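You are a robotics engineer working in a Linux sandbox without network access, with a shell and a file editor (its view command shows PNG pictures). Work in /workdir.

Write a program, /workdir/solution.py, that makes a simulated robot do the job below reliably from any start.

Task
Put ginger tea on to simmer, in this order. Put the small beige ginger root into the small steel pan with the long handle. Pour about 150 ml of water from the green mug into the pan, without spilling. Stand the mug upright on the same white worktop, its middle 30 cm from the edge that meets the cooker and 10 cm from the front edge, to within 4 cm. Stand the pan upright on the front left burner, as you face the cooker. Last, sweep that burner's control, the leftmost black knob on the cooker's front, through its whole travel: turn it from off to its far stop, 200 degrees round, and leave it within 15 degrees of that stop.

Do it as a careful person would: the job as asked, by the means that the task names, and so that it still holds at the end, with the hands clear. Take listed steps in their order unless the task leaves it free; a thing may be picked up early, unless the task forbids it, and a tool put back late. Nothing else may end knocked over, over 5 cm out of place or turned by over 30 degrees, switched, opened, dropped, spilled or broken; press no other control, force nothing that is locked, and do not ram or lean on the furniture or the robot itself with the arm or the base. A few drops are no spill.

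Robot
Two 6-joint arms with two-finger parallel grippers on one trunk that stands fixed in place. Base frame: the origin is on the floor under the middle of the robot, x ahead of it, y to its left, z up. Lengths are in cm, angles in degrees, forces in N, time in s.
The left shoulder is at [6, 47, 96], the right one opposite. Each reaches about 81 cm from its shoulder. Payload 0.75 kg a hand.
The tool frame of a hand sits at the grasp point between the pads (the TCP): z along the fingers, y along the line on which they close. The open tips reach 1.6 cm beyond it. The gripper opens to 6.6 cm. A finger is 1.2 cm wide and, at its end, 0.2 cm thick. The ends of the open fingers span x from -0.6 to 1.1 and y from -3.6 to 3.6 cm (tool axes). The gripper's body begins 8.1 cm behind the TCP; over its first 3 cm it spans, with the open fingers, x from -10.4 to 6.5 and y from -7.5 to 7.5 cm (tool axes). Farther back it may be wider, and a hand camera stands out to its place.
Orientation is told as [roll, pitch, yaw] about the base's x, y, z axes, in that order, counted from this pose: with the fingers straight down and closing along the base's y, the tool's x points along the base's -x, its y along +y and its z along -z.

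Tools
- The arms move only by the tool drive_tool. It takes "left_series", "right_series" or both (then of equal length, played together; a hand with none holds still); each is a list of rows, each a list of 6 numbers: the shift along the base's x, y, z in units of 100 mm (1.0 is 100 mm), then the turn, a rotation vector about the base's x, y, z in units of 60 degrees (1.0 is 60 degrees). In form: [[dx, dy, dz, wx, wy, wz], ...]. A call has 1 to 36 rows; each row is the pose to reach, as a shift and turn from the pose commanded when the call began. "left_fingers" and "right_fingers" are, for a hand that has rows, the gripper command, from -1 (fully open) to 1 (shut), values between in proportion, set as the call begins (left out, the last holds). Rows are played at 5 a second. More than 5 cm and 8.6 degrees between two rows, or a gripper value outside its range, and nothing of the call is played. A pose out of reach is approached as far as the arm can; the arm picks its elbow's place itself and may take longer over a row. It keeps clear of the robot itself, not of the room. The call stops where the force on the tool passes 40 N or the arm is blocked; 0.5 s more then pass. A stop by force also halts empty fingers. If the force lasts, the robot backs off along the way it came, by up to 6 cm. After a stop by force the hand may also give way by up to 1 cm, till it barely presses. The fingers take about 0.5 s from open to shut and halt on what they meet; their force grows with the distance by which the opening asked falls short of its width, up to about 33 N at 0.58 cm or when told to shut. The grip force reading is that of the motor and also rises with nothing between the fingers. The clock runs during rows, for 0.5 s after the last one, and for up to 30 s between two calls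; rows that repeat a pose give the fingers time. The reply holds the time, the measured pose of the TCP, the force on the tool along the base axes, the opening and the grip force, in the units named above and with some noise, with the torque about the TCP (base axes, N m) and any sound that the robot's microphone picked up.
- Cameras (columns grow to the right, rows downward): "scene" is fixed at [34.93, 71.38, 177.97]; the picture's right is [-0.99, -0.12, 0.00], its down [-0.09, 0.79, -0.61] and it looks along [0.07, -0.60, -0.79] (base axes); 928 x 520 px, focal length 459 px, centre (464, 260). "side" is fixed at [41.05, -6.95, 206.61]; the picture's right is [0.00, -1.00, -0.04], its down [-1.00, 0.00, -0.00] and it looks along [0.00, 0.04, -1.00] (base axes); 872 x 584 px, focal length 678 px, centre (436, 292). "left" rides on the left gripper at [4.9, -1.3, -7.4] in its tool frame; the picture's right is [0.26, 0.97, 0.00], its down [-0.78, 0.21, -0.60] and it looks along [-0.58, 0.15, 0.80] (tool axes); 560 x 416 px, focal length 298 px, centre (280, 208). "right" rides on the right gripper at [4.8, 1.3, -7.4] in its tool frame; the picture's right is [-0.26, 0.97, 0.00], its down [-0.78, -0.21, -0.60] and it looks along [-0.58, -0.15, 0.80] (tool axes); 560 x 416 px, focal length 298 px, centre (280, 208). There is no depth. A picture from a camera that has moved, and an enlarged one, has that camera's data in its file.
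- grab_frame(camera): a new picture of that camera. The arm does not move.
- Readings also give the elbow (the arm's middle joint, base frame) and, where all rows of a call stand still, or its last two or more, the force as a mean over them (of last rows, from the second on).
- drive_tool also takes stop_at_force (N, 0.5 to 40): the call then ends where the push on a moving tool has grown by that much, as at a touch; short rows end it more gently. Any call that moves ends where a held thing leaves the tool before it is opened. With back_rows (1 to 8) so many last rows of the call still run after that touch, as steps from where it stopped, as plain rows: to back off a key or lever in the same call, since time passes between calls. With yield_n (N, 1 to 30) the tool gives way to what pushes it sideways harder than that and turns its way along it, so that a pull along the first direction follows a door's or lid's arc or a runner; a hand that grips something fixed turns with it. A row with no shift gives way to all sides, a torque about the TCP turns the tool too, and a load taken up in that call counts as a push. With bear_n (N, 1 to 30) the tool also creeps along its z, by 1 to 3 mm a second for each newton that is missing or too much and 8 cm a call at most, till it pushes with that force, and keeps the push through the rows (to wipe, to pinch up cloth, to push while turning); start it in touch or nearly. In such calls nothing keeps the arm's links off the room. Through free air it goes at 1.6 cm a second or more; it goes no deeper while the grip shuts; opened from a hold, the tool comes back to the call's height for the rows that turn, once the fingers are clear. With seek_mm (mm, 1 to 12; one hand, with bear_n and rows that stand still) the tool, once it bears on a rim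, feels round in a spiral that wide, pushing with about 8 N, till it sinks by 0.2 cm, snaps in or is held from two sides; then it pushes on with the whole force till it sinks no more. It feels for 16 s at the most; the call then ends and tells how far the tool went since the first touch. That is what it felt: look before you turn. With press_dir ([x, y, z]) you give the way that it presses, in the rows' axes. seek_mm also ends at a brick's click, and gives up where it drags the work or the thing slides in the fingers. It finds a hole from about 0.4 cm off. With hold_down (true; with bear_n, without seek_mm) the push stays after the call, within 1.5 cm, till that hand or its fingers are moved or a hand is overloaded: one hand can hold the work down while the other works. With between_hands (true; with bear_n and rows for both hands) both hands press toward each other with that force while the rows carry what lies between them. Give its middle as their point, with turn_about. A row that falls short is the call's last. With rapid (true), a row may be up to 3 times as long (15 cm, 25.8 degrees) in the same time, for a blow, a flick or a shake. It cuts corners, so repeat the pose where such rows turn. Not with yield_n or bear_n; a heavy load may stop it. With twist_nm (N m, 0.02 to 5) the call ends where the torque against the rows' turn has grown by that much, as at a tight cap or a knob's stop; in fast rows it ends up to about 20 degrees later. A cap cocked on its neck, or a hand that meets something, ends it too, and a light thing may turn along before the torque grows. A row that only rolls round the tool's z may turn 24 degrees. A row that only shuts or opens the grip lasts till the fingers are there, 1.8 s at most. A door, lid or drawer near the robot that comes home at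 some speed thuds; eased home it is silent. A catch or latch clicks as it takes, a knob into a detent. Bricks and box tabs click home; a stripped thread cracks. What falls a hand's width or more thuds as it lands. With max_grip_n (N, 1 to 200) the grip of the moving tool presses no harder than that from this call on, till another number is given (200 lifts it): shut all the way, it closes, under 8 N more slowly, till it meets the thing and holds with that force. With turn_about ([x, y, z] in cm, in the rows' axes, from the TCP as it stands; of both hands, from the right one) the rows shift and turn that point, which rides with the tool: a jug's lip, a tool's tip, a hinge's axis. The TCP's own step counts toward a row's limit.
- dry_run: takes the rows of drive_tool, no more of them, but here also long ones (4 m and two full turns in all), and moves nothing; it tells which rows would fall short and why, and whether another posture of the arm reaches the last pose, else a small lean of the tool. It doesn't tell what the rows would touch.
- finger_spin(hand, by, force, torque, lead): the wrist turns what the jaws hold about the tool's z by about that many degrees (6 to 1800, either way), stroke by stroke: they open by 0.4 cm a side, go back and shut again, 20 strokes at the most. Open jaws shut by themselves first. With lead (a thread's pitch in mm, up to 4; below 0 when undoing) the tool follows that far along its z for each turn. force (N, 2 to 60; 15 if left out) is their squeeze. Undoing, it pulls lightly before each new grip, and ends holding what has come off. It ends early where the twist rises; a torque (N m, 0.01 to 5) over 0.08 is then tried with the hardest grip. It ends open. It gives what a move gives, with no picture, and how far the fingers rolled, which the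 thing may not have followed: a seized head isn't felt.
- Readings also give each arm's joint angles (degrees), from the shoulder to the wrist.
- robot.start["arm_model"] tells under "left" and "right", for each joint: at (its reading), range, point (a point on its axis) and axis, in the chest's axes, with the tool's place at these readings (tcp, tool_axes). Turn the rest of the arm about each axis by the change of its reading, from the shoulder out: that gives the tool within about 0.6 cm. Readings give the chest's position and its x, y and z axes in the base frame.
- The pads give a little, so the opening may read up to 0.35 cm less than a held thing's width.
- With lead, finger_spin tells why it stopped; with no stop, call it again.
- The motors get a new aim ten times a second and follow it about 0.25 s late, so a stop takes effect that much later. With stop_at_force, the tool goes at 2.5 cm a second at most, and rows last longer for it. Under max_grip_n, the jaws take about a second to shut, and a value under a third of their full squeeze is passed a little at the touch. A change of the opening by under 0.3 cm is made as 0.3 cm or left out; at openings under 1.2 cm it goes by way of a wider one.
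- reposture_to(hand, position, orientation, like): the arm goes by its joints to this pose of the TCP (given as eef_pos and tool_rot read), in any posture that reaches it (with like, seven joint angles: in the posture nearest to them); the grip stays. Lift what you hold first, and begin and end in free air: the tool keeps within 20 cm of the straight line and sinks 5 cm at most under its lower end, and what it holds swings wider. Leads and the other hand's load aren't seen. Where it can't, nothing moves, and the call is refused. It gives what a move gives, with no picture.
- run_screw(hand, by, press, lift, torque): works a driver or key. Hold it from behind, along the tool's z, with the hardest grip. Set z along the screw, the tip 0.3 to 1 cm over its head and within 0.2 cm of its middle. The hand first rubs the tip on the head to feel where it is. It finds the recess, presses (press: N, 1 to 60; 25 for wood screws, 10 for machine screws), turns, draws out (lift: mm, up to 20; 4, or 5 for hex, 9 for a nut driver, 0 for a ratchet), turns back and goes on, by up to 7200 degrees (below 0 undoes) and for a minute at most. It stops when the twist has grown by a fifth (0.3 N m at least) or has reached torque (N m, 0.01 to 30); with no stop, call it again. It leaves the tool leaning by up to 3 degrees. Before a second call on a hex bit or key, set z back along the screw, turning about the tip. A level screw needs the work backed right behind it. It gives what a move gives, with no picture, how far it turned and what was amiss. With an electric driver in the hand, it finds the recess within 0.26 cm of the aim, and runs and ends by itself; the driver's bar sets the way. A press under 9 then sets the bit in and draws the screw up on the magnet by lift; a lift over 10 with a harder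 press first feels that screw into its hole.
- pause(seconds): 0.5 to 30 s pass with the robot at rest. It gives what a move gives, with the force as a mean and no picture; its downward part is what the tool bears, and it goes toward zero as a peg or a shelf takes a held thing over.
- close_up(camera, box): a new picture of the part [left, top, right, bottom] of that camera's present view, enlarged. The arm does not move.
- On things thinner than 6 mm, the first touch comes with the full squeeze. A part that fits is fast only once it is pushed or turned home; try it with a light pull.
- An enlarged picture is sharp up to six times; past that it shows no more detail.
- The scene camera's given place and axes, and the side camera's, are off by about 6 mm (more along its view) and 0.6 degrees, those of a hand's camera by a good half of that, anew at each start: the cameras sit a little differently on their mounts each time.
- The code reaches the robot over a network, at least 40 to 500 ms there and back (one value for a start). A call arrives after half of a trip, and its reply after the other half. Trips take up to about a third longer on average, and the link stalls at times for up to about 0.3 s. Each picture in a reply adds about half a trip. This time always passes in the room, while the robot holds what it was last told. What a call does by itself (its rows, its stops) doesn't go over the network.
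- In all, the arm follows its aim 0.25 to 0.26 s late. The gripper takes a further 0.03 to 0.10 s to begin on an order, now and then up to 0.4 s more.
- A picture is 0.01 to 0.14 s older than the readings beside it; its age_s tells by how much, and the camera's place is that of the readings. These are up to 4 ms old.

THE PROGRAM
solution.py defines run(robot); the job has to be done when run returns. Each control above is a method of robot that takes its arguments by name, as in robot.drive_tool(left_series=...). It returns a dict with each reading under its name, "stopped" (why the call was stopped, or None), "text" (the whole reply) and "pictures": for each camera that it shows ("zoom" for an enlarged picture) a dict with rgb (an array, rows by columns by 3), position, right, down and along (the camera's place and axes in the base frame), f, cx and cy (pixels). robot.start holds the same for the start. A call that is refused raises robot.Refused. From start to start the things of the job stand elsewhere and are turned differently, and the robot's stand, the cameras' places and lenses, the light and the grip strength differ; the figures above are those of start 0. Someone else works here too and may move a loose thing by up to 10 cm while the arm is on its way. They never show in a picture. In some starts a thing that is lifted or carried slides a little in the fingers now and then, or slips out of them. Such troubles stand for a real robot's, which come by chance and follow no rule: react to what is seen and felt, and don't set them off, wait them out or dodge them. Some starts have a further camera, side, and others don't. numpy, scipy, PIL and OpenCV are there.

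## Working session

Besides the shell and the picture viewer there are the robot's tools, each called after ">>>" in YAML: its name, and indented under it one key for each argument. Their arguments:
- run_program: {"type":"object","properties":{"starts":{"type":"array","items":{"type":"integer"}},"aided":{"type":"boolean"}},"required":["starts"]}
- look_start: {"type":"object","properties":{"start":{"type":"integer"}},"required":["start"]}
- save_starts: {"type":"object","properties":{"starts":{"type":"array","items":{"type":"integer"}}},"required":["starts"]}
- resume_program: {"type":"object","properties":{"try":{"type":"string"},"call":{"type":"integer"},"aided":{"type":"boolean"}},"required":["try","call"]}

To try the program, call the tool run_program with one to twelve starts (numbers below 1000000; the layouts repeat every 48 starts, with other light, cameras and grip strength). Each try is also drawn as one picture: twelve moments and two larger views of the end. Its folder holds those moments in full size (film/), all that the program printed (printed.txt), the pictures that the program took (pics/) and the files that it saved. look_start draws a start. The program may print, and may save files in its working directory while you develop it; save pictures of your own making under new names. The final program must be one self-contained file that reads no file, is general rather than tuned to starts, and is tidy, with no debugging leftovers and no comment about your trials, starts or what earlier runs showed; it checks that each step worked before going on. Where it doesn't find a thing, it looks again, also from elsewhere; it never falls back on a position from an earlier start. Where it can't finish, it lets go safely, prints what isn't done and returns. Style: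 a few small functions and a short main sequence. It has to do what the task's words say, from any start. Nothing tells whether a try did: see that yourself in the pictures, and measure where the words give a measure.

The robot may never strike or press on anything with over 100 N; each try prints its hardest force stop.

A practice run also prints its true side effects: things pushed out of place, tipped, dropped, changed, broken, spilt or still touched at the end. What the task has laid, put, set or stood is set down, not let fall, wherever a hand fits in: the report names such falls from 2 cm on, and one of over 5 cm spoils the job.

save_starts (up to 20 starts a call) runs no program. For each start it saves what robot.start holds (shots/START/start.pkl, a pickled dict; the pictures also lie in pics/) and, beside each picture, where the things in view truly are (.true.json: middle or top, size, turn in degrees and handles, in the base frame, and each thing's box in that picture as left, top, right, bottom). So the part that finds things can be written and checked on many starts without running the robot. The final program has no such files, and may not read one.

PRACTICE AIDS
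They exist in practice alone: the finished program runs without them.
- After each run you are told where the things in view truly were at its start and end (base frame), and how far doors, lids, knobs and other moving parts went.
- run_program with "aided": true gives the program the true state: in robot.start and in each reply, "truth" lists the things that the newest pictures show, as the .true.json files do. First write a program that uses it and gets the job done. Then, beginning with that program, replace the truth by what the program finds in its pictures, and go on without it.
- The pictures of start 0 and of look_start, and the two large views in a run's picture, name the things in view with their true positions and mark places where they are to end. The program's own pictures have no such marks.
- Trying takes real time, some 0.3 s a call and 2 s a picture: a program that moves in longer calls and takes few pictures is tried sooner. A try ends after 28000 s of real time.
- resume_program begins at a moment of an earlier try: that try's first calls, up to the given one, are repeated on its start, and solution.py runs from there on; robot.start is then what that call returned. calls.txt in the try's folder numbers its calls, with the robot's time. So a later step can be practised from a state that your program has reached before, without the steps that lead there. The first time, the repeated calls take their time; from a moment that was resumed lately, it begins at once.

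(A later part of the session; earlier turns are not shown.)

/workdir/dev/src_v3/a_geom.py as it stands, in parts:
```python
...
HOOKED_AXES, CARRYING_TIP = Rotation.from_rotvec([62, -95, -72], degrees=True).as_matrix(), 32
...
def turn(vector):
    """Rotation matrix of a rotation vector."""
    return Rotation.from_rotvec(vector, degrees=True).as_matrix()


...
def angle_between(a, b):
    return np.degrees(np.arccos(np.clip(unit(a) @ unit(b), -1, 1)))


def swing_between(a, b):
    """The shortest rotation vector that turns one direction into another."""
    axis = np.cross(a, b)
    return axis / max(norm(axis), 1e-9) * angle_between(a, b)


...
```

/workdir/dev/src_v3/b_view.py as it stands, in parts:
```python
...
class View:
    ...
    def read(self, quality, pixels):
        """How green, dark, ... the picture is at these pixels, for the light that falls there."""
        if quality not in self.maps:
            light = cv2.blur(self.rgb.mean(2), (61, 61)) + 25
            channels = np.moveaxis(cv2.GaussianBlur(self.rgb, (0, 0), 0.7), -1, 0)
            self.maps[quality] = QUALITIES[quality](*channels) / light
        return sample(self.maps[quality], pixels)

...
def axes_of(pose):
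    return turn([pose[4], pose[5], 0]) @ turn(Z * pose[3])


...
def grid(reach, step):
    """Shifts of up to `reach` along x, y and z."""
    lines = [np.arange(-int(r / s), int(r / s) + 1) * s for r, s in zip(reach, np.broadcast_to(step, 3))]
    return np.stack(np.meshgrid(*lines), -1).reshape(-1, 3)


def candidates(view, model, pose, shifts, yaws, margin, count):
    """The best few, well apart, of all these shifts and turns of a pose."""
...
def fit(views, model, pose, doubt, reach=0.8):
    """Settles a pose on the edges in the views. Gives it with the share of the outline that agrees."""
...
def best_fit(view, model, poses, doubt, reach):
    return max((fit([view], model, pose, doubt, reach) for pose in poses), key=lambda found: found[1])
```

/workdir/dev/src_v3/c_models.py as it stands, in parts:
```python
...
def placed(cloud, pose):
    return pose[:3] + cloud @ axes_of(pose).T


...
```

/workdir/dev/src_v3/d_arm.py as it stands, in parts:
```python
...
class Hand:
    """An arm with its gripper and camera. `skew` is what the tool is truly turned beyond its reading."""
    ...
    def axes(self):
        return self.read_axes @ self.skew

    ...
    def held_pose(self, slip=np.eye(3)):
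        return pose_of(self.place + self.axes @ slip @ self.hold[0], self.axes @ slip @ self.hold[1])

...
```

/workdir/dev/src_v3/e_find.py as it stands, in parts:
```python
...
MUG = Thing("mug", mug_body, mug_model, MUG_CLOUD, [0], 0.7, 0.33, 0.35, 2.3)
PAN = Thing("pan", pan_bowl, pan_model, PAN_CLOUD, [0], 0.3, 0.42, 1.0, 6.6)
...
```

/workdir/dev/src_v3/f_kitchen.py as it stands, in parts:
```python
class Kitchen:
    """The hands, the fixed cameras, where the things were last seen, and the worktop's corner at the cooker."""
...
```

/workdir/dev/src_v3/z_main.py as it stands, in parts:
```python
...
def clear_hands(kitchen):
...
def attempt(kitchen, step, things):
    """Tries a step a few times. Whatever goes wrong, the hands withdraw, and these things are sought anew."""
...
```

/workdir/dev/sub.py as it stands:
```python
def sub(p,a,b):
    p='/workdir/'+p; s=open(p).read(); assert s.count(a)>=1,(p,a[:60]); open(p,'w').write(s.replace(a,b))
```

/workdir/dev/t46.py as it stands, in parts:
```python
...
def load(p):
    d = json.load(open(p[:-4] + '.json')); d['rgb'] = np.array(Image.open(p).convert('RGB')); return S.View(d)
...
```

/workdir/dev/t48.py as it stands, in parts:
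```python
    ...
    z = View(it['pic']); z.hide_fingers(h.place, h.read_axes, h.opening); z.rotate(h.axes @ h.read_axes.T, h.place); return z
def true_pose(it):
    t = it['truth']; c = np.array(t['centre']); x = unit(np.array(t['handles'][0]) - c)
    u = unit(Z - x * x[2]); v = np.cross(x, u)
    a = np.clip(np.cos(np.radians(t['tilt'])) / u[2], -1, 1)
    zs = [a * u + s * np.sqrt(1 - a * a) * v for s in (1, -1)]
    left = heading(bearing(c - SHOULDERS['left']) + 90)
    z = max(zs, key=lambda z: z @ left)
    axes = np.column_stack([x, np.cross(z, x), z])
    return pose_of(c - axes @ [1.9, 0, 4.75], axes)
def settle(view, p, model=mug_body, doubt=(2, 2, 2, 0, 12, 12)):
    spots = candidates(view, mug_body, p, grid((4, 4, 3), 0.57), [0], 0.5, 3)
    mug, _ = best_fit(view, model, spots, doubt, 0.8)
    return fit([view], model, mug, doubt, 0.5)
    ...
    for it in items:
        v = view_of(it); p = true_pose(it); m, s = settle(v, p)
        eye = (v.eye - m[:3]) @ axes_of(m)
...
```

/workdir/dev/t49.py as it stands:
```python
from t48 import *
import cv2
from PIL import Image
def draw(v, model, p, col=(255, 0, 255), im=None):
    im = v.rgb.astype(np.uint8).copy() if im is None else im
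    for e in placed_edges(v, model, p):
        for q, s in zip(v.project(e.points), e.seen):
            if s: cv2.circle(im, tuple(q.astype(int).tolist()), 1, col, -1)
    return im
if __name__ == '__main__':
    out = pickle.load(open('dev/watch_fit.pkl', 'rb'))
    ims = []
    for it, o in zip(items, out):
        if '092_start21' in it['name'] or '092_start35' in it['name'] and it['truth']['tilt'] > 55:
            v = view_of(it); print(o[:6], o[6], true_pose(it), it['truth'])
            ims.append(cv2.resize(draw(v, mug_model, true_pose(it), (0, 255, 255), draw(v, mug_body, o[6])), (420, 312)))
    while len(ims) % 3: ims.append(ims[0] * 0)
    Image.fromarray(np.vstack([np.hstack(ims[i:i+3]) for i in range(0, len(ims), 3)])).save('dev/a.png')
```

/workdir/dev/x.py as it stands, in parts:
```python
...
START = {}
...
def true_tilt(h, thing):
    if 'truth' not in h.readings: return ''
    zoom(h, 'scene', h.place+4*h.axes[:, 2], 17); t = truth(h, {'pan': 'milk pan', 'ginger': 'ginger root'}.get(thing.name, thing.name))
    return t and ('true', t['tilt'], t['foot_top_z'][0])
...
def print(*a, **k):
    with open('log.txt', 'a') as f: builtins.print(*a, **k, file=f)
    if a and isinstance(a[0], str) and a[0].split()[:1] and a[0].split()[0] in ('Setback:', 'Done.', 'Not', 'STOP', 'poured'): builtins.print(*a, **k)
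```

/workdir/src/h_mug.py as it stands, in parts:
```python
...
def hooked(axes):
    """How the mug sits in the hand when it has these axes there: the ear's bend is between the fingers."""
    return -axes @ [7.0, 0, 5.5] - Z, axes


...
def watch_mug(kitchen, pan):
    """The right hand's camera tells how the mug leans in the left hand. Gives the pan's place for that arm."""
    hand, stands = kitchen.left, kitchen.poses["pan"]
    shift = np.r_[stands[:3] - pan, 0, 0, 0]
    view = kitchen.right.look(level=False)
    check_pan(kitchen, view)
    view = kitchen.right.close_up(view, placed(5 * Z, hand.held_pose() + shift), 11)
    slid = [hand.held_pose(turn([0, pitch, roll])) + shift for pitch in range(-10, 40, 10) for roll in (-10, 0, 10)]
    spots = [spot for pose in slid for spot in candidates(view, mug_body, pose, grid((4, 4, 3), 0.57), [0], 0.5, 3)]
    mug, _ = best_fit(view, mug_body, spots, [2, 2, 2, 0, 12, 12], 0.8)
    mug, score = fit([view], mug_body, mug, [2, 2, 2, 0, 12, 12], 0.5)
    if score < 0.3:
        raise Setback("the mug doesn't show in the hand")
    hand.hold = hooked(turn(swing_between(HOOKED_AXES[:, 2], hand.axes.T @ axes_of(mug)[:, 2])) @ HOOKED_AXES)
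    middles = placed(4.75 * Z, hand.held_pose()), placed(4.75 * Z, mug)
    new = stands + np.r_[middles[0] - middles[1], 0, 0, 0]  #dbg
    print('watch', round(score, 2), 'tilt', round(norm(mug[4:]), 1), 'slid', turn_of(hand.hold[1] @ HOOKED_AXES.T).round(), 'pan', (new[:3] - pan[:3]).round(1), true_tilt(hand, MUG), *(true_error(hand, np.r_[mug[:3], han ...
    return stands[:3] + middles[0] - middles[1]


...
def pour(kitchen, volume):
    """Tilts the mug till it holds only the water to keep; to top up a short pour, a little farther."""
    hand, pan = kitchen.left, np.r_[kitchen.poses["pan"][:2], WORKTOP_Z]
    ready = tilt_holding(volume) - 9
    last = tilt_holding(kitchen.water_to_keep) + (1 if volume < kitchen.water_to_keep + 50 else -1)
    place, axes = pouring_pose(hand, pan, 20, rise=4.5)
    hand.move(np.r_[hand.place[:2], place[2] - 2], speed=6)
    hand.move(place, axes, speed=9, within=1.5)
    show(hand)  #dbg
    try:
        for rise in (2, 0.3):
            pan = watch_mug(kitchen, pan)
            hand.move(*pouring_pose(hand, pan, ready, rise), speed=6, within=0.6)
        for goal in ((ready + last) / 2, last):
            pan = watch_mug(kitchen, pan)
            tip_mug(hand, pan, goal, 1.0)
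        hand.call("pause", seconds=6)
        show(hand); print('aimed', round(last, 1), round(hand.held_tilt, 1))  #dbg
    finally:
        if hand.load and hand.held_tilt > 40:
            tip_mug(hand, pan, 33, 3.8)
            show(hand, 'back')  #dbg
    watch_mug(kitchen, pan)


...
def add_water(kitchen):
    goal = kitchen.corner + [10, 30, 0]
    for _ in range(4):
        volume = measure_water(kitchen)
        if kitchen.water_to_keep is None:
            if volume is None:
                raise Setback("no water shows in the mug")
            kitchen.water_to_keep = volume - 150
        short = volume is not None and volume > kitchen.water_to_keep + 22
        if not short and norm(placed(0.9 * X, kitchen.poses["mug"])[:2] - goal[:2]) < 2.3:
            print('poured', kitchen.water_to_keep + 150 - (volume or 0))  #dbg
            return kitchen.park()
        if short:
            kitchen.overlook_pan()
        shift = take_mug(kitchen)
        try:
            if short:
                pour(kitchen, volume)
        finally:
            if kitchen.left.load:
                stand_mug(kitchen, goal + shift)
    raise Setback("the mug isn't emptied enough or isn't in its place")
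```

View /workdir/dev/a.png

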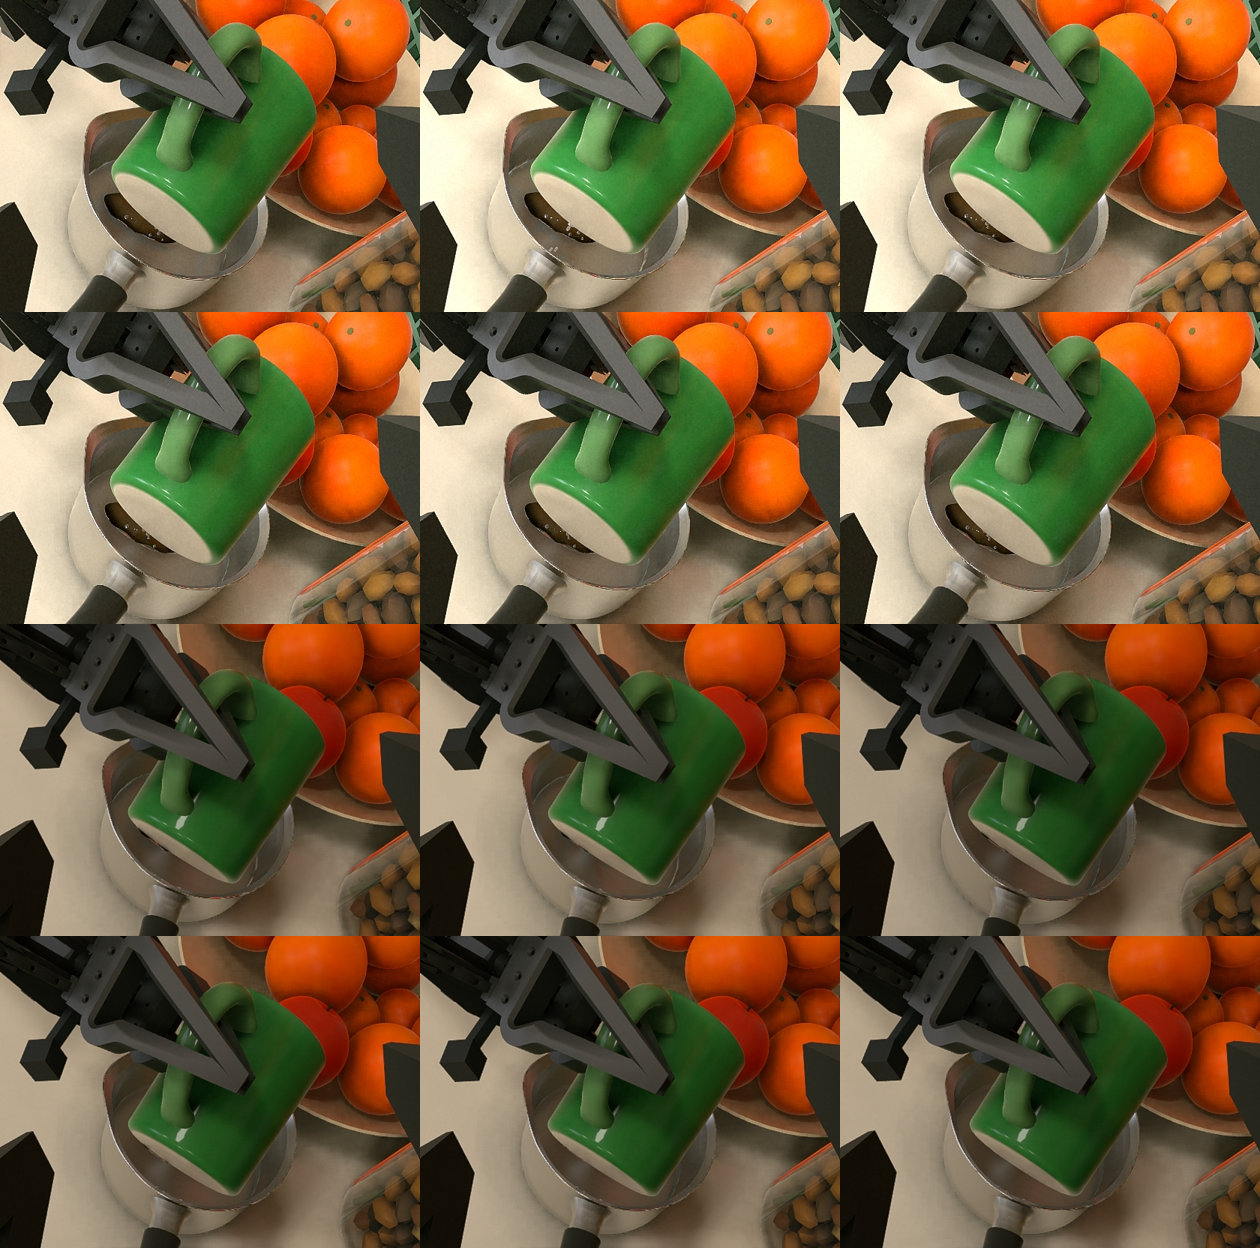

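```bash
cd /workdir && python3 - <<'EOF'
s=open('dev/t48.py').read()
a=s.index("def true_pose"); b=s.index("if __name__")
s=s[:a]+'''def first_fit(view, it):
    h = Hand(None, 'left', it['state']); h.hold = hooked(HOOKED_AXES)
    c = np.array(it['truth']['centre'])
    slid = [h.held_pose(turn([0, pitch, roll])) for pitch in range(-10, 40, 10) for roll in (-10, 0, 10)]
    slid = [p + np.r_[c - placed(np.array([1.9, 0, 4.75]), p), 0, 0, 0] for p in slid]
    spots = [spot for pose in slid for spot in candidates(view, mug_body, pose, grid((3.5, 3.5, 3), 0.57), [0], 0.5, 2)]
    mug, _ = best_fit(view, mug_body, spots, [2, 2, 2, 0, 12, 12], 0.8)
    return fit([view], mug_body, mug, [2, 2, 2, 0, 12, 12], 0.5)
'''+s[b:].replace("p = true_pose(it); m, s = settle(v, p)", "m, s = first_fit(v, it)")
open('dev/t48.py','w').write(s)
s=open('dev/t49.py').read().replace(", true_pose(it), it['truth'])", ")").replace("draw(v, mug_model, true_pose(it), (0, 255, 255), draw(v, mug_body, o[6]))", "draw(v, mug_model, o[6])")
open('dev/t49.py','w').write(s)
EOF
time python3 dev/t48.py && python3 dev/t49.py
```

```text
-14 -10 5 tilt 73.0 err -2.1 0.6 worst -2.9 -1.2 score 0.44
-10 -7 14 tilt 72.0 err -1.6 1.7 worst -4.5 0.9 score 0.5
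-7 -4 15 tilt 69.0 err -0.6 1.5 worst -3.5 1.7 score 0.53
-4 -2.5 7 tilt 68.0 err -3.3 2.1 worst -7.0 0.4 score 0.51
-2.5 0 16 tilt 60.0 err -2.4 1.4 worst -5.2 -0.4 score 0.65
0 3 16 tilt 54.0 err -1.4 0.8 worst -3.2 -0.1 score 0.71
3 7 31 tilt 44.0 err -0.7 0.7 worst -2.4 0.9 score 0.68
7 11 51 tilt 37.0 err 0.4 0.8 worst -1.1 2.2 score 0.66
11 16 55 tilt 30.0 err -0.6 0.8 worst -2.1 1.2 score 0.55
16 40 45 tilt 22.0 err -0.7 2.3 worst -14.8 1.0 score 0.5
('runs/092_start21/p040.pkl', 15, np.float64(-0.05948011270420572), np.float64(0.5728408387029726), np.float64(10.633259219719717), np.float64(26.010743454007173)) [  58.11   19.47  107.16 -139.01  -10.99   10.12]
('runs/092_start21/p045.pkl', 38, np.float64(-1.5574239124827756), np.float64(0.6366391785482571), np.float64(3.5143996877383343), np.float64(29.369765999154104)) [  58.16   18.4   103.76 -142.23  -30.74   19.57]
('runs/092_start21/p049.pkl', 40, np.float64(-2.133881480690235), np.float64(0.6676368721312744), np.float64(4.788018643616936), np.float64(30.04928636790733)) [  58.07   17.51  101.79 -143.45  -31.22   21.43]
('runs/092_start21/p053.pkl', 54, np.float64(-5.243203771655985), np.float64(0.6339736617488736), np.float64(-1.2316557083660096), np.float64(30.28062807954231)) [  58.76   17.28  102.2  -142.39  -42.41   24.05]
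('runs/092_start21/p059.pkl', 40, np.float64(-2.4316429113282396), np.float64(0.6946132310113807), np.float64(3.2059710026132144), np.float64(27.56163092073356)) [  57.92   16.46  104.69 -142.43  -29.21   23.63]
('runs/092_start35/p113.pkl', 59, np.float64(-4.3100341105866065), np.float64(0.6034227875086045), np.float64(-1.8226686230728535), np.float64(29.73149662596098)) [  53.09   13.36  103.54 -145.11  -44.83   31.33]
('runs/092_start35/p118.pkl', 62, np.float64(-4.504466477593603), np.float64(0.6171298722123776), np.float64(-1.71730674653061), np.float64(29.880784441080888)) [  52.64   12.27  102.46 -145.87  -46.3    34.09]
('runs/092_start35/p122.pkl', 68, np.float64(-3.465951423157165), np.float64(0.4858094235068198), np.float64(-5.654787964828189), np.float64(29.348641738520957)) [  53.08   12.25  102.67 -144.63  -52.81   37.09]
real	5m19.342s
user	5m18.189s
sys	0m1.248s
```

View /workdir/dev/a.png

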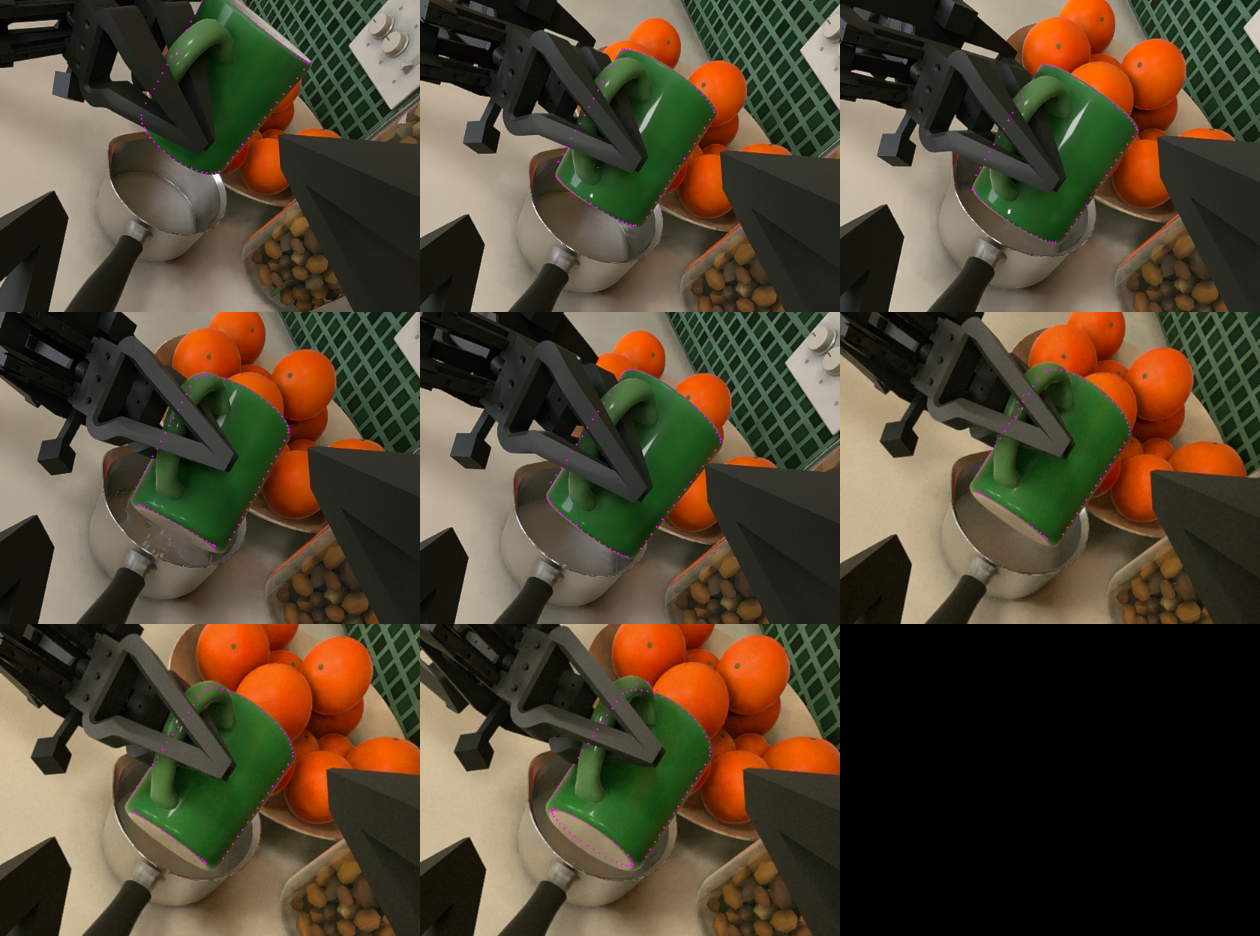

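```bash
cd /workdir && cat > dev/t50.py <<'EOF'
from t48 import *
from itertools import groupby
out = pickle.load(open('dev/watch_fit.pkl', 'rb'))
rows = []
for run, g in groupby(zip(items, out), key=lambda x: x[0]['name'].split('/')[1]):
    g = list(g); pours = [[]]
    for it, o in g:
        if pours[-1] and it['truth']['tilt'] < 25 and max(i['truth']['tilt'] for i, _ in pours[-1]) > 45: pours.append([])
        pours[-1].append((it, o))
    for p in pours:
        k = int(np.argmax([i['truth']['tilt'] for i, _ in p])); p = p[:k + 1]
        if p[-1][0]['truth']['tilt'] < 63 or len(p) < 5: continue
        A = [Hand(None, 'left', i['state']).axes for i, _ in p]
        zs = [a.T @ axes_of(o[6])[:, 2] for a, (_, o) in zip(A, p)]
        pred = [angle_between(Z, A[-1] @ z) - p[-1][0]['truth']['tilt'] for z in zs]
        print(run, [i['truth']['tilt'] for i, _ in p], np.round(pred, 1), np.round([o[4] for _, o in p]))
        rows.append(pred[:4] + pred[-1:])
R = np.array(rows); R = R[np.abs(R).max(1) < 9]
print(len(R), R.mean(0), R.std(0))
for w in ([0, .5, .5, 0], [0, 1/3, 1/3, 1/3], [.25]*4, [0, .25, .25, .5]): e = R[:, :4] @ w; print(w, e.mean().round(2), e.std().round(2), e.min().round(1), e.max().round(1))
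EOF
python3 dev/t50.py
```

```text
067_start144 [17, 37, 38, 54, 66, 71] [-0.7  0.3 -0.9 -1.   0.1 -0.2] [17. 10. 11.  3. -5. -7.]
067_start145 [44, 22, 45, 46, 56, 64, 71] [-26.7   0.3   0.2   0.5  -0.8  -1.4   0.3] [22. 16.  7.  9.  3. -1. -6.]
067_start147 [14, 37, 38, 54, 68, 72] [-0.9 -0.6 -1.  -2.8 -2.6 -1.5] [ 12.   5.   6.  -2. -10. -12.]
067_start166 [21, 27, 39, 54, 68, 71] [-1.4 -1.6 -0.5 -2.  -0.3 -0.7] [13. 17.  9.  2. -6. -8.]
074_start0 [11, 36, 36, 54, 66, 73] [-0.2  1.6 -0.4 -0.3 -3.  -0.9] [18.  9. 12.  3. -3. -7.]
074_start1 [18, 37, 37, 54, 66, 73] [ 0.4  1.6  0.  -0.5  0.4  0.1] [16. 10. 13.  4. -4. -7.]
074_start17 [21, 37, 38, 54, 68, 75] [ 0.9 -0.7 -0.2 -1.4 -4.1 -2.5] [  9.   6.   7.  -1.  -8. -11.]
074_start2 [27, 36, 36, 53, 62, 66] [ 3.5  3.4  3.4  4.1  2.2 -3.9] [17. 14. 15.  5. -1. -3.]
074_start23 [31, 36, 37, 53, 64, 72] [ 0.4  1.7  1.7  0.4 -2.2 -1.1] [ 13.   9.  11.   1.  -5. -10.]
074_start27 [15, 37, 38, 54, 68, 77] [-0.5 -0.5 -0.3 -2.8 -6.9 -4.5] [15.  9. 10.  3. -4. -9.]
074_start3 [22, 31, 37, 54, 68, 74] [ 7.7  0.3 -0.  -2.2 -3.5 -2.4] [ 12.   8.   6.  -1.  -9. -12.]
074_start6 [18, 35, 35, 52, 64, 69] [-1.2 -0.8 -0.7 -0.2 -0.7  1.2] [23. 16. 17.  7. -1. -5.]
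075_start144 [12, 38, 39, 54, 73] [-0.4 -0.4  0.1 -1.5 -1.2] [16.  9. 10.  2. -8.]
075_start145 [17, 36, 36, 53, 70] [ 0.  -0.2 -0.3 -0.3  0.2] [17. 13. 14.  5. -5.]
075_start146 [22, 36, 38, 53, 70] [-0.  -0.1 -0.1 -0.1 -2.7] [16. 13. 13.  5. -3.]
075_start147 [12, 38, 38, 55, 74] [-0.9 -0.6 -0.9 -2.8 -1.2] [ 14.   5.   6.  -2. -12.]
075_start150 [20, 34, 34, 50, 68] [ 0.  -0.   0.1  1.  -1.5] [22. 15. 16.  7. -2.]
075_start169 [16, 38, 37, 55, 72] [-0.4  0.8 -0.5 -0.5 -0.8] [16.  9. 12.  2. -8.]
076_start144 [12, 37, 37, 54, 71] [-0.5  1.  -0.4 -0.7  0.3] [18.  9. 12.  3. -7.]
076_start145 [16, 36, 36, 53, 69] [0.6 0.2 0.1 0.2 0.7] [18. 13. 15.  5. -5.]
076_start150 [20, 35, 36, 52, 69] [-1.6 -1.5 -1.6 -1.1 -0.5] [21. 14. 15.  6. -4.]
076_start166 [21, 39, 37, 54, 73] [-1.6 -1.1 -0.7 -2.4 -1.6] [ 14.   8.   9.   2. -10.]
076_start2 [23, 35, 34, 51, 69] [-1.9 -1.7 -1.8 -1.2 -4.1] [18. 13. 14.  6. -3.]
076_start23 [22, 36, 37, 53, 70] [ 3.8  2.5  2.5  0.  -2.9] [  9.   6.   7.  -1. -11.]
080_start0 [13, 37, 37, 53, 72] [-1.3  0.2 -1.3 -1.3 -1.6] [17.  9. 12.  3. -7.]
080_start144 [14, 37, 37, 52, 71] [ 0.2  0.5  1.8 -0.1  0.9] [16.  9. 10.  2. -8.]
080_start150 [20, 33, 33, 50, 67] [ 0.4  0.6  0.6  1.4 -0.4] [21. 16. 17.  7. -2.]
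080_start166 [18, 38, 37, 53, 72] [-0.9  0.2  0.2 -1.2 -0. ] [16.  9. 11.  3. -8.]
080_start2 [22, 35, 35, 52, 69] [-0.4 -0.5 -0.6 -0.1 -2.3] [18. 13. 15.  6. -3.]
080_start6 [19, 35, 36, 52, 69] [0.4 0.4 0.4 0.5 1.7] [19. 14. 15.  5. -5.]
081_start0 [13, 35, 35, 16, 37, 37, 53, 71] [-1.8 -1.1 -0.9 -0.5 -0.   0.4 -0.7 -1.8] [15.  9. 11. 15.  9. 10.  3. -7.]
081_start2 [24, 35, 36, 23, 38, 37, 53, 70] [ 1.9  1.9  1.7 -1.8 -0.2 -1.8 -1.5 -2.9] [16. 13. 13. 17. 11. 14.  5. -5.]
081_start23 [27, 36, 37, 24, 36, 37, 53, 72] [ 4.4  4.   3.9  0.5 -0.1  0.1 -1.6 -3.1] [  8.   6.   8.   9.   6.   8.  -0. -10.]
32 [ 0.25  0.3   0.1  -0.65 -1.28] [2.01 1.34 1.32 1.38 1.53]
[0, 0.5, 0.5, 0] 0.2 1.28 -1.7 4.0
[0, 0.3333333333333333, 0.3333333333333333, 0.3333333333333333] -0.08 1.18 -1.6 3.6
[0.25, 0.25, 0.25, 0.25] 0.0 1.25 -1.6 3.6
[0, 0.25, 0.25, 0.5] -0.22 1.19 -1.8 3.7
```

```bash
cd /workdir/dev && cat > ed.py <<'EOF'
from sub import sub
sub('src/h_mug.py', '''    """The right hand's camera tells how the mug leans in the left hand. Gives the pan's place for that arm."""
''', '''    """The right hand's camera tells how the mug leans in the left hand. Gives the pan's place for that arm.

    A far tilted mug shows its foot edge on, which tells little: a small change then counts only in part.
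    """
''')
sub('src/h_mug.py', '''    hand.hold = hooked(turn(swing_between(HOOKED_AXES[:, 2], hand.axes.T @ axes_of(mug)[:, 2])) @ HOOKED_AXES)
''', '''    before, axis = hand.hold[1][:, 2], hand.axes.T @ axes_of(mug)[:, 2]
    if hand.held_tilt > 45 and angle_between(before, axis) < 7:
        axis = axis + 2 * before
    hand.hold = hooked(turn(swing_between(HOOKED_AXES[:, 2], axis)) @ HOOKED_AXES)
''')
sub('src/h_mug.py', "+ 50 else -1)", "+ 50 else -0.5)")
sub('src/h_mug.py', '''    for _ in range(4):
        volume = measure_water''', '''    for may_lack in (22, 22, 32, 32):
        volume = measure_water''')
sub('src/h_mug.py', "kitchen.water_to_keep + 22", "kitchen.water_to_keep + may_lack")
sub('src/h_mug.py', "round(hand.held_tilt, 1))  #dbg", "round(hand.held_tilt, 1), true_tilt(hand, MUG))  #dbg")
EOF
python3 ed.py && cd .. && cat > dev/e43.py <<'EOF'
def run(robot):
    START.update(robot.start)
    kitchen = Kitchen(robot)
    attempt(kitchen, Kitchen.survey, ())
    kitchen.poses.pop('ginger')
    attempt(kitchen, add_water, (MUG, PAN))
    clear_hands(kitchen)
EOF
dev/mk.sh src/z_main.py dev/e43.py; rm dev/watch_set.pkl; df -h /workdir | tail -1
```

```text
built
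/dev/vda        252G   15G   67G  18% /
```

>>> run_program:
  starts: [21,29,23,17,45,22]
  aided: true

```text
start 21: the program ran to its end; ended at 183 s after 93 calls; force stops 0; side effects: none; picture: runs/093_start21/film.png
truly, at the start (base frame, cm): ginger root middle [38.3, 11.3, 92.4], turned -90.0 degrees; milk pan middle [56.9, 16.9, 96.3], turned -125.0 degrees; mug middle [43.4, 27.9, 96.1], turned 150.0 degrees; left worktop top [49.0, 38.0, 91.4], turned -90.0 degrees; front left ring top [51.5, -11.5, 94.6], turned -90.0 degrees; front left knob middle [31.8, -7.9, 85.3], turned to 0.0 degrees (shut 0.0, open 200.0); back right knob middle [31.8, -45.0, 85.3], turned to 0.0 degrees (shut 0.0, open 200.0); front right knob middle [31.8, -56.1, 85.3], turned to 0.0 degrees (shut 0.0, open 200.0); burner cap middle [51.5, -52.5, 92.7], turned -90.0 degrees; right hob grate middle [63.2, -49.6, 92.7], turned -90.0 degrees; back left knob middle [31.8, -19.0, 85.3], turned to 0.0 degrees (shut 0.0, open 200.0)
truly, at the end (base frame, cm): ginger root middle [38.3, 11.3, 92.4], turned -90.0 degrees; milk pan middle [56.9, 16.9, 96.3], turned -125.0 degrees; mug middle [45.2, 36.1, 96.1], turned 158.0 degrees; left worktop top [49.0, 38.0, 91.4], turned -90.0 degrees; front left ring top [51.5, -11.5, 94.6], turned -90.0 degrees; front left knob middle [31.8, -7.9, 85.3], turned to 0.0 degrees (shut 0.0, open 200.0); back right knob middle [31.8, -45.0, 85.3], turned to 0.0 degrees (shut 0.0, open 200.0); front right knob middle [31.8, -56.1, 85.3], turned to 0.0 degrees (shut 0.0, open 200.0); burner cap middle [51.5, -52.5, 92.7], turned -90.0 degrees; right hob grate middle [63.2, -49.6, 92.7], turned -90.0 degrees; back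 left knob middle [31.8, -19.0, 85.3], turned to 0.0 degrees (shut 0.0, open 200.0)
truly, parts that move: front left knob turns from 0 (shut) to 200 (open) degrees: 0 at the start, 0 to 0 on the way, 0 at the end; back right knob turns from 0 (shut) to 200 (open) degrees: 0 at the start, 0 to 0 on the way, 0 at the end; front right knob turns from 0 (shut) to 200 (open) degrees: 0 at the start, 0 to 0 on the way, 0 at the end; back left knob turns from 0 (shut) to 200 (open) degrees: 0 at the start, 0 to 0 on the way, 0 at the end; utensil drawer slides from 0 (shut) to 400 (open) mm: 0 at the start, 0 to 0 on the way, 0 at the end
poured 131.80944677217687

start 29: the program ran to its end; ended at 155 s after 93 calls; force stops 0; side effects: none; picture: runs/093_start29/film.png
truly, at the start (base frame, cm): ginger root middle [37.8, 11.0, 92.4], turned -84.0 degrees; milk pan middle [56.9, 16.9, 96.3], turned -125.0 degrees; mug middle [43.4, 27.9, 96.1], turned 150.0 degrees; left worktop top [49.0, 38.0, 91.4], turned -90.0 degrees; front left ring top [51.5, -11.5, 94.6], turned -90.0 degrees; front left knob middle [31.8, -7.9, 85.3], turned to 0.0 degrees (shut 0.0, open 200.0); back right knob middle [31.8, -45.0, 85.3], turned to 0.0 degrees (shut 0.0, open 200.0); front right knob middle [31.8, -56.1, 85.3], turned to 0.0 degrees (shut 0.0, open 200.0); burner cap middle [51.5, -52.5, 92.7], turned -90.0 degrees; right hob grate middle [63.2, -49.6, 92.7], turned -90.0 degrees; back left knob middle [31.8, -19.0, 85.3], turned to 0.0 degrees (shut 0.0, open 200.0)
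truly, at the end (base frame, cm): ginger root middle [37.8, 11.0, 92.4], turned -84.0 degrees; milk pan middle [56.9, 16.9, 96.3], turned -125.0 degrees; mug middle [45.3, 35.8, 96.1], turned 157.0 degrees; left worktop top [49.0, 38.0, 91.4], turned -90.0 degrees; front left ring top [51.5, -11.5, 94.6], turned -90.0 degrees; front left knob middle [31.8, -7.9, 85.3], turned to 0.0 degrees (shut 0.0, open 200.0); back right knob middle [31.8, -45.0, 85.3], turned to 0.0 degrees (shut 0.0, open 200.0); front right knob middle [31.8, -56.1, 85.3], turned to 0.0 degrees (shut 0.0, open 200.0); burner cap middle [51.5, -52.5, 92.7], turned -90.0 degrees; right hob grate middle [63.2, -49.6, 92.7], turned -90.0 degrees; back left knob middle [31.8, -19.0, 85.3], turned to 0.0 degrees (shut 0.0, open 200.0)
truly, parts that move: front left knob turns from 0 (shut) to 200 (open) degrees: 0 at the start, 0 to 0 on the way, 0 at the end; back right knob turns from 0 (shut) to 200 (open) degrees: 0 at the start, 0 to 0 on the way, 0 at the end; front right knob turns from 0 (shut) to 200 (open) degrees: 0 at the start, 0 to 0 on the way, 0 at the end; back left knob turns from 0 (shut) to 200 (open) degrees: 0 at the start, 0 to 0 on the way, 0 at the end; utensil drawer slides from 0 (shut) to 400 (open) mm: 0 at the start, 0 to 0 on the way, 0 at the end
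poured 173.18029502913748

start 23: the program ran to its end; ended at 177 s after 96 calls; force stops 0; side effects: none; picture: runs/093_start23/film.png
truly, at the start (base frame, cm): ginger root middle [33.2, 16.6, 92.4], turned -69.0 degrees; milk pan middle [51.9, 16.9, 96.3], turned -125.0 degrees; mug middle [38.4, 27.9, 96.1], turned 150.0 degrees; left worktop top [44.0, 38.0, 91.4], turned -90.0 degrees; front left ring top [46.5, -11.5, 94.6], turned -90.0 degrees; front left knob middle [26.8, -7.9, 85.3], turned to 0.0 degrees (shut 0.0, open 200.0); burner cap middle [46.5, -52.5, 92.7], turned -90.0 degrees; back right knob middle [26.8, -45.0, 85.3], turned to 0.0 degrees (shut 0.0, open 200.0); front right knob middle [26.8, -56.1, 85.3], turned to 0.0 degrees (shut 0.0, open 200.0); right hob grate middle [58.2, -49.6, 92.7], turned -90.0 degrees; back left knob middle [26.8, -19.0, 85.3], turned to 0.0 degrees (shut 0.0, open 200.0); pink gerbera middle [71.2, 13.6, 115.6], turned -90.0 degrees; apple middle [65.5, 30.2, 97.5], turned -104.0 degrees; pink gerbera middle [71.4, 18.8, 115.3], turned -90.0 degrees; orange middle [64.9, 44.8, 98.0], turned -54.0 degrees
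truly, at the end (base frame, cm): ginger root middle [33.2, 16.6, 92.4], turned -69.0 degrees; milk pan middle [51.9, 16.9, 96.3], turned -125.0 degrees; mug middle [40.2, 34.9, 96.1], turned 157.0 degrees; left worktop top [44.0, 38.0, 91.4], turned -90.0 degrees; front left ring top [46.5, -11.5, 94.6], turned -90.0 degrees; front left knob middle [26.8, -7.9, 85.3], turned to 0.0 degrees (shut 0.0, open 200.0); burner cap middle [46.5, -52.5, 92.7], turned -90.0 degrees; back right knob middle [26.8, -45.0, 85.3], turned to 0.0 degrees (shut 0.0, open 200.0); front right knob middle [26.8, -56.1, 85.3], turned to 0.0 degrees (shut 0.0, open 200.0); right hob grate middle [58.2, -49.6, 92.7], turned -90.0 degrees; orange middle [64.9, 44.8, 98.0], turned -54.0 degrees; back left knob middle [26.8, -19.0, 85.3], turned to 0.0 degrees (shut 0.0, open 200.0); apple middle [65.5, 30.2, 97.5], turned -104.0 degrees
truly, parts that move: front left knob turns from 0 (shut) to 200 (open) degrees: 0 at the start, 0 to 0 on the way, 0 at the end; back right knob turns from 0 (shut) to 200 (open) degrees: 0 at the start, 0 to 0 on the way, 0 at the end; front right knob turns from 0 (shut) to 200 (open) degrees: 0 at the start, 0 to 0 on the way, 0 at the end; back left knob turns from 0 (shut) to 200 (open) degrees: 0 at the start, 0 to 0 on the way, 0 at the end; utensil drawer slides from 0 (shut) to 400 (open) mm: 0 at the start, 0 to 0 on the way, 0 at the end
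poured 156.82437827638563

start 17: the program ran to its end; ended at 139 s after 94 calls; force stops 0; side effects: none; picture: runs/093_start17/film.png
truly, at the start (base frame, cm): ginger root middle [39.3, 8.2, 92.4], turned 78.0 degrees; milk pan middle [56.9, 11.9, 96.3], turned -125.0 degrees; mug middle [43.4, 22.9, 96.1], turned 150.0 degrees; left worktop top [49.0, 33.0, 91.4], turned -90.0 degrees; front left ring top [51.5, -16.5, 94.6], turned -90.0 degrees; front left knob middle [31.8, -12.9, 85.3], turned to 0.0 degrees (shut 0.0, open 200.0); back right knob middle [31.8, -50.0, 85.3], turned to 0.0 degrees (shut 0.0, open 200.0); burner cap middle [51.5, -57.5, 92.7], turned -90.0 degrees; front right knob middle [31.8, -61.1, 85.3], turned to 0.0 degrees (shut 0.0, open 200.0); back left knob middle [31.8, -24.0, 85.3], turned to 0.0 degrees (shut 0.0, open 200.0); right hob grate middle [63.2, -54.6, 92.7], turned -90.0 degrees; burner cap middle [51.5, -16.5, 92.7], turned -90.0 degrees
truly, at the end (base frame, cm): ginger root middle [39.3, 8.2, 92.4], turned 78.0 degrees; milk pan middle [56.9, 11.9, 96.3], turned -125.0 degrees; mug middle [45.7, 31.3, 96.1], turned 150.0 degrees; left worktop top [49.0, 33.0, 91.4], turned -90.0 degrees; front left ring top [51.5, -16.5, 94.6], turned -90.0 degrees; front left knob middle [31.8, -12.9, 85.3], turned to 0.0 degrees (shut 0.0, open 200.0); back right knob middle [31.8, -50.0, 85.3], turned to 0.0 degrees (shut 0.0, open 200.0); front right knob middle [31.8, -61.1, 85.3], turned to 0.0 degrees (shut 0.0, open 200.0); burner cap middle [51.5, -57.5, 92.7], turned -90.0 degrees; back left knob middle [31.8, -24.0, 85.3], turned to 0.0 degrees (shut 0.0, open 200.0); right hob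 grate middle [63.2, -54.6, 92.7], turned -90.0 degrees
truly, parts that move: front left knob turns from 0 (shut) to 200 (open) degrees: 0 at the start, 0 to 0 on the way, 0 at the end; back right knob turns from 0 (shut) to 200 (open) degrees: 0 at the start, 0 to 0 on the way, 0 at the end; front right knob turns from 0 (shut) to 200 (open) degrees: 0 at the start, 0 to 0 on the way, 0 at the end; back left knob turns from 0 (shut) to 200 (open) degrees: 0 at the start, 0 to 0 on the way, 0 at the end; utensil drawer slides from 0 (shut) to 400 (open) mm: 0 at the start, 0 to 0 on the way, 0 at the end
poured 159.2296601517903

start 45: the program ran to its end; ended at 139 s after 93 calls; force stops 0; side effects: none; picture: runs/093_start45/film.png
truly, at the start (base frame, cm): ginger root middle [34.6, -0.6, 92.4], turned 88.0 degrees; milk pan middle [51.9, 1.9, 96.3], turned -125.0 degrees; mug middle [38.4, 12.9, 96.1], turned 150.0 degrees; left worktop top [44.0, 23.0, 91.4], turned -90.0 degrees; front left ring top [46.5, -26.5, 94.6], turned -90.0 degrees; front left knob middle [26.8, -22.9, 85.3], turned to 0.0 degrees (shut 0.0, open 200.0); back left knob middle [26.8, -34.0, 85.3], turned to 0.0 degrees (shut 0.0, open 200.0); back right knob middle [26.8, -60.0, 85.3], turned to 0.0 degrees (shut 0.0, open 200.0); burner cap middle [46.5, -26.5, 92.7], turned -90.0 degrees; burner cap middle [46.5, -67.5, 92.7], turned -90.0 degrees; left hob grate middle [58.2, -29.4, 92.7], turned -90.0 degrees; right hob grate middle [58.2, -64.6, 92.7], turned -90.0 degrees; front right knob middle [26.8, -71.1, 85.3], turned to 0.0 degrees (shut 0.0, open 200.0); orange middle [64.9, 29.8, 98.0], turned -54.0 degrees; orange middle [70.2, 35.9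, 99.2], turned -110.0 degrees
truly, at the end (base frame, cm): ginger root middle [34.6, -0.6, 92.4], turned 88.0 degrees; milk pan middle [51.9, 1.9, 96.3], turned -125.0 degrees; mug middle [40.8, 21.2, 96.1], turned 161.0 degrees; left worktop top [44.0, 23.0, 91.4], turned -90.0 degrees; front left ring top [46.5, -26.5, 94.6], turned -90.0 degrees; front left knob middle [26.8, -22.9, 85.3], turned to 0.0 degrees (shut 0.0, open 200.0); back right knob middle [26.8, -60.0, 85.3], turned to 0.0 degrees (shut 0.0, open 200.0); back left knob middle [26.8, -34.0, 85.3], turned to 0.0 degrees (shut 0.0, open 200.0); burner cap middle [46.5, -67.5, 92.7], turned -90.0 degrees; burner cap middle [46.5, -26.5, 92.7], turned -90.0 degrees; front right knob middle [26.8, -71.1, 85.3], turned to 0.0 degrees (shut 0.0, open 200.0); right hob grate middle [58.2, -64.6, 92.7], turned -90.0 degrees; left hob grate middle [58.2, -29.4, 92.7], turned -90.0 degrees; orange middle [64.9, 29.8, 98.0], turned -54.0 degrees
truly, parts that move: front left knob turns from 0 (shut) to 200 (open) degrees: 0 at the start, 0 to 0 on the way, 0 at the end; back left knob turns from 0 (shut) to 200 (open) degrees: 0 at the start, 0 to 0 on the way, 0 at the end; back right knob turns from 0 (shut) to 200 (open) degrees: 0 at the start, 0 to 0 on the way, 0 at the end; front right knob turns from 0 (shut) to 200 (open) degrees: 0 at the start, 0 to 0 on the way, 0 at the end; utensil drawer slides from 0 (shut) to 400 (open) mm: 0 at the start, 0 to 0 on the way, 0 at the end
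poured 167.40761852816627

start 22: the program ran to its end; ended at 148 s after 94 calls; force stops 0; side effects: none; picture: runs/093_start22/film.png
truly, at the start (base frame, cm): ginger root middle [43.7, 1.2, 92.4], turned -77.0 degrees; milk pan middle [61.9, 1.9, 96.3], turned -125.0 degrees; mug middle [48.4, 12.9, 96.1], turned 150.0 degrees; left worktop top [54.0, 23.0, 91.4], turned -90.0 degrees; front left ring top [56.5, -26.5, 94.6], turned -90.0 degrees; front left knob middle [36.8, -22.9, 85.3], turned to 0.0 degrees (shut 0.0, open 200.0); back right knob middle [36.8, -60.0, 85.3], turned to 0.0 degrees (shut 0.0, open 200.0); back left knob middle [36.8, -34.0, 85.3], turned to 0.0 degrees (shut 0.0, open 200.0); front right knob middle [36.8, -71.1, 85.3], turned to 0.0 degrees (shut 0.0, open 200.0); burner cap middle [56.5, -67.5, 92.7], turned -90.0 degrees; burner cap middle [56.5, -26.5, 92.7], turned -90.0 degrees
truly, at the end (base frame, cm): ginger root middle [43.7, 1.2, 92.4], turned -77.0 degrees; milk pan middle [61.9, 1.9, 96.3], turned -125.0 degrees; mug middle [50.8, 21.0, 96.1], turned 158.0 degrees; left worktop top [54.0, 23.0, 91.4], turned -90.0 degrees; front left ring top [56.5, -26.5, 94.6], turned -90.0 degrees; front left knob middle [36.8, -22.9, 85.3], turned to 0.0 degrees (shut 0.0, open 200.0); back right knob middle [36.8, -60.0, 85.3], turned to 0.0 degrees (shut 0.0, open 200.0); back left knob middle [36.8, -34.0, 85.3], turned to 0.0 degrees (shut 0.0, open 200.0); front right knob middle [36.8, -71.1, 85.3], turned to 0.0 degrees (shut 0.0, open 200.0); burner cap middle [56.5, -67.5, 92.7], turned -90.0 degrees; burner cap middle [56.5, -26.5, 92.7], turned -90.0 degrees
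truly, parts that move: front left knob turns from 0 (shut) to 200 (open) degrees: 0 at the start, 0 to 0 on the way, 0 at the end; back right knob turns from 0 (shut) to 200 (open) degrees: 0 at the start, 0 to 0 on the way, 0 at the end; back left knob turns from 0 (shut) to 200 (open) degrees: 0 at the start, 0 to 0 on the way, 0 at the end; front right knob turns from 0 (shut) to 200 (open) degrees: 0 at the start, 0 to 0 on the way, 0 at the end; utensil drawer slides from 0 (shut) to 400 (open) mm: 0 at the start, 0 to 0 on the way, 0 at the end
poured 153.9380400259
```

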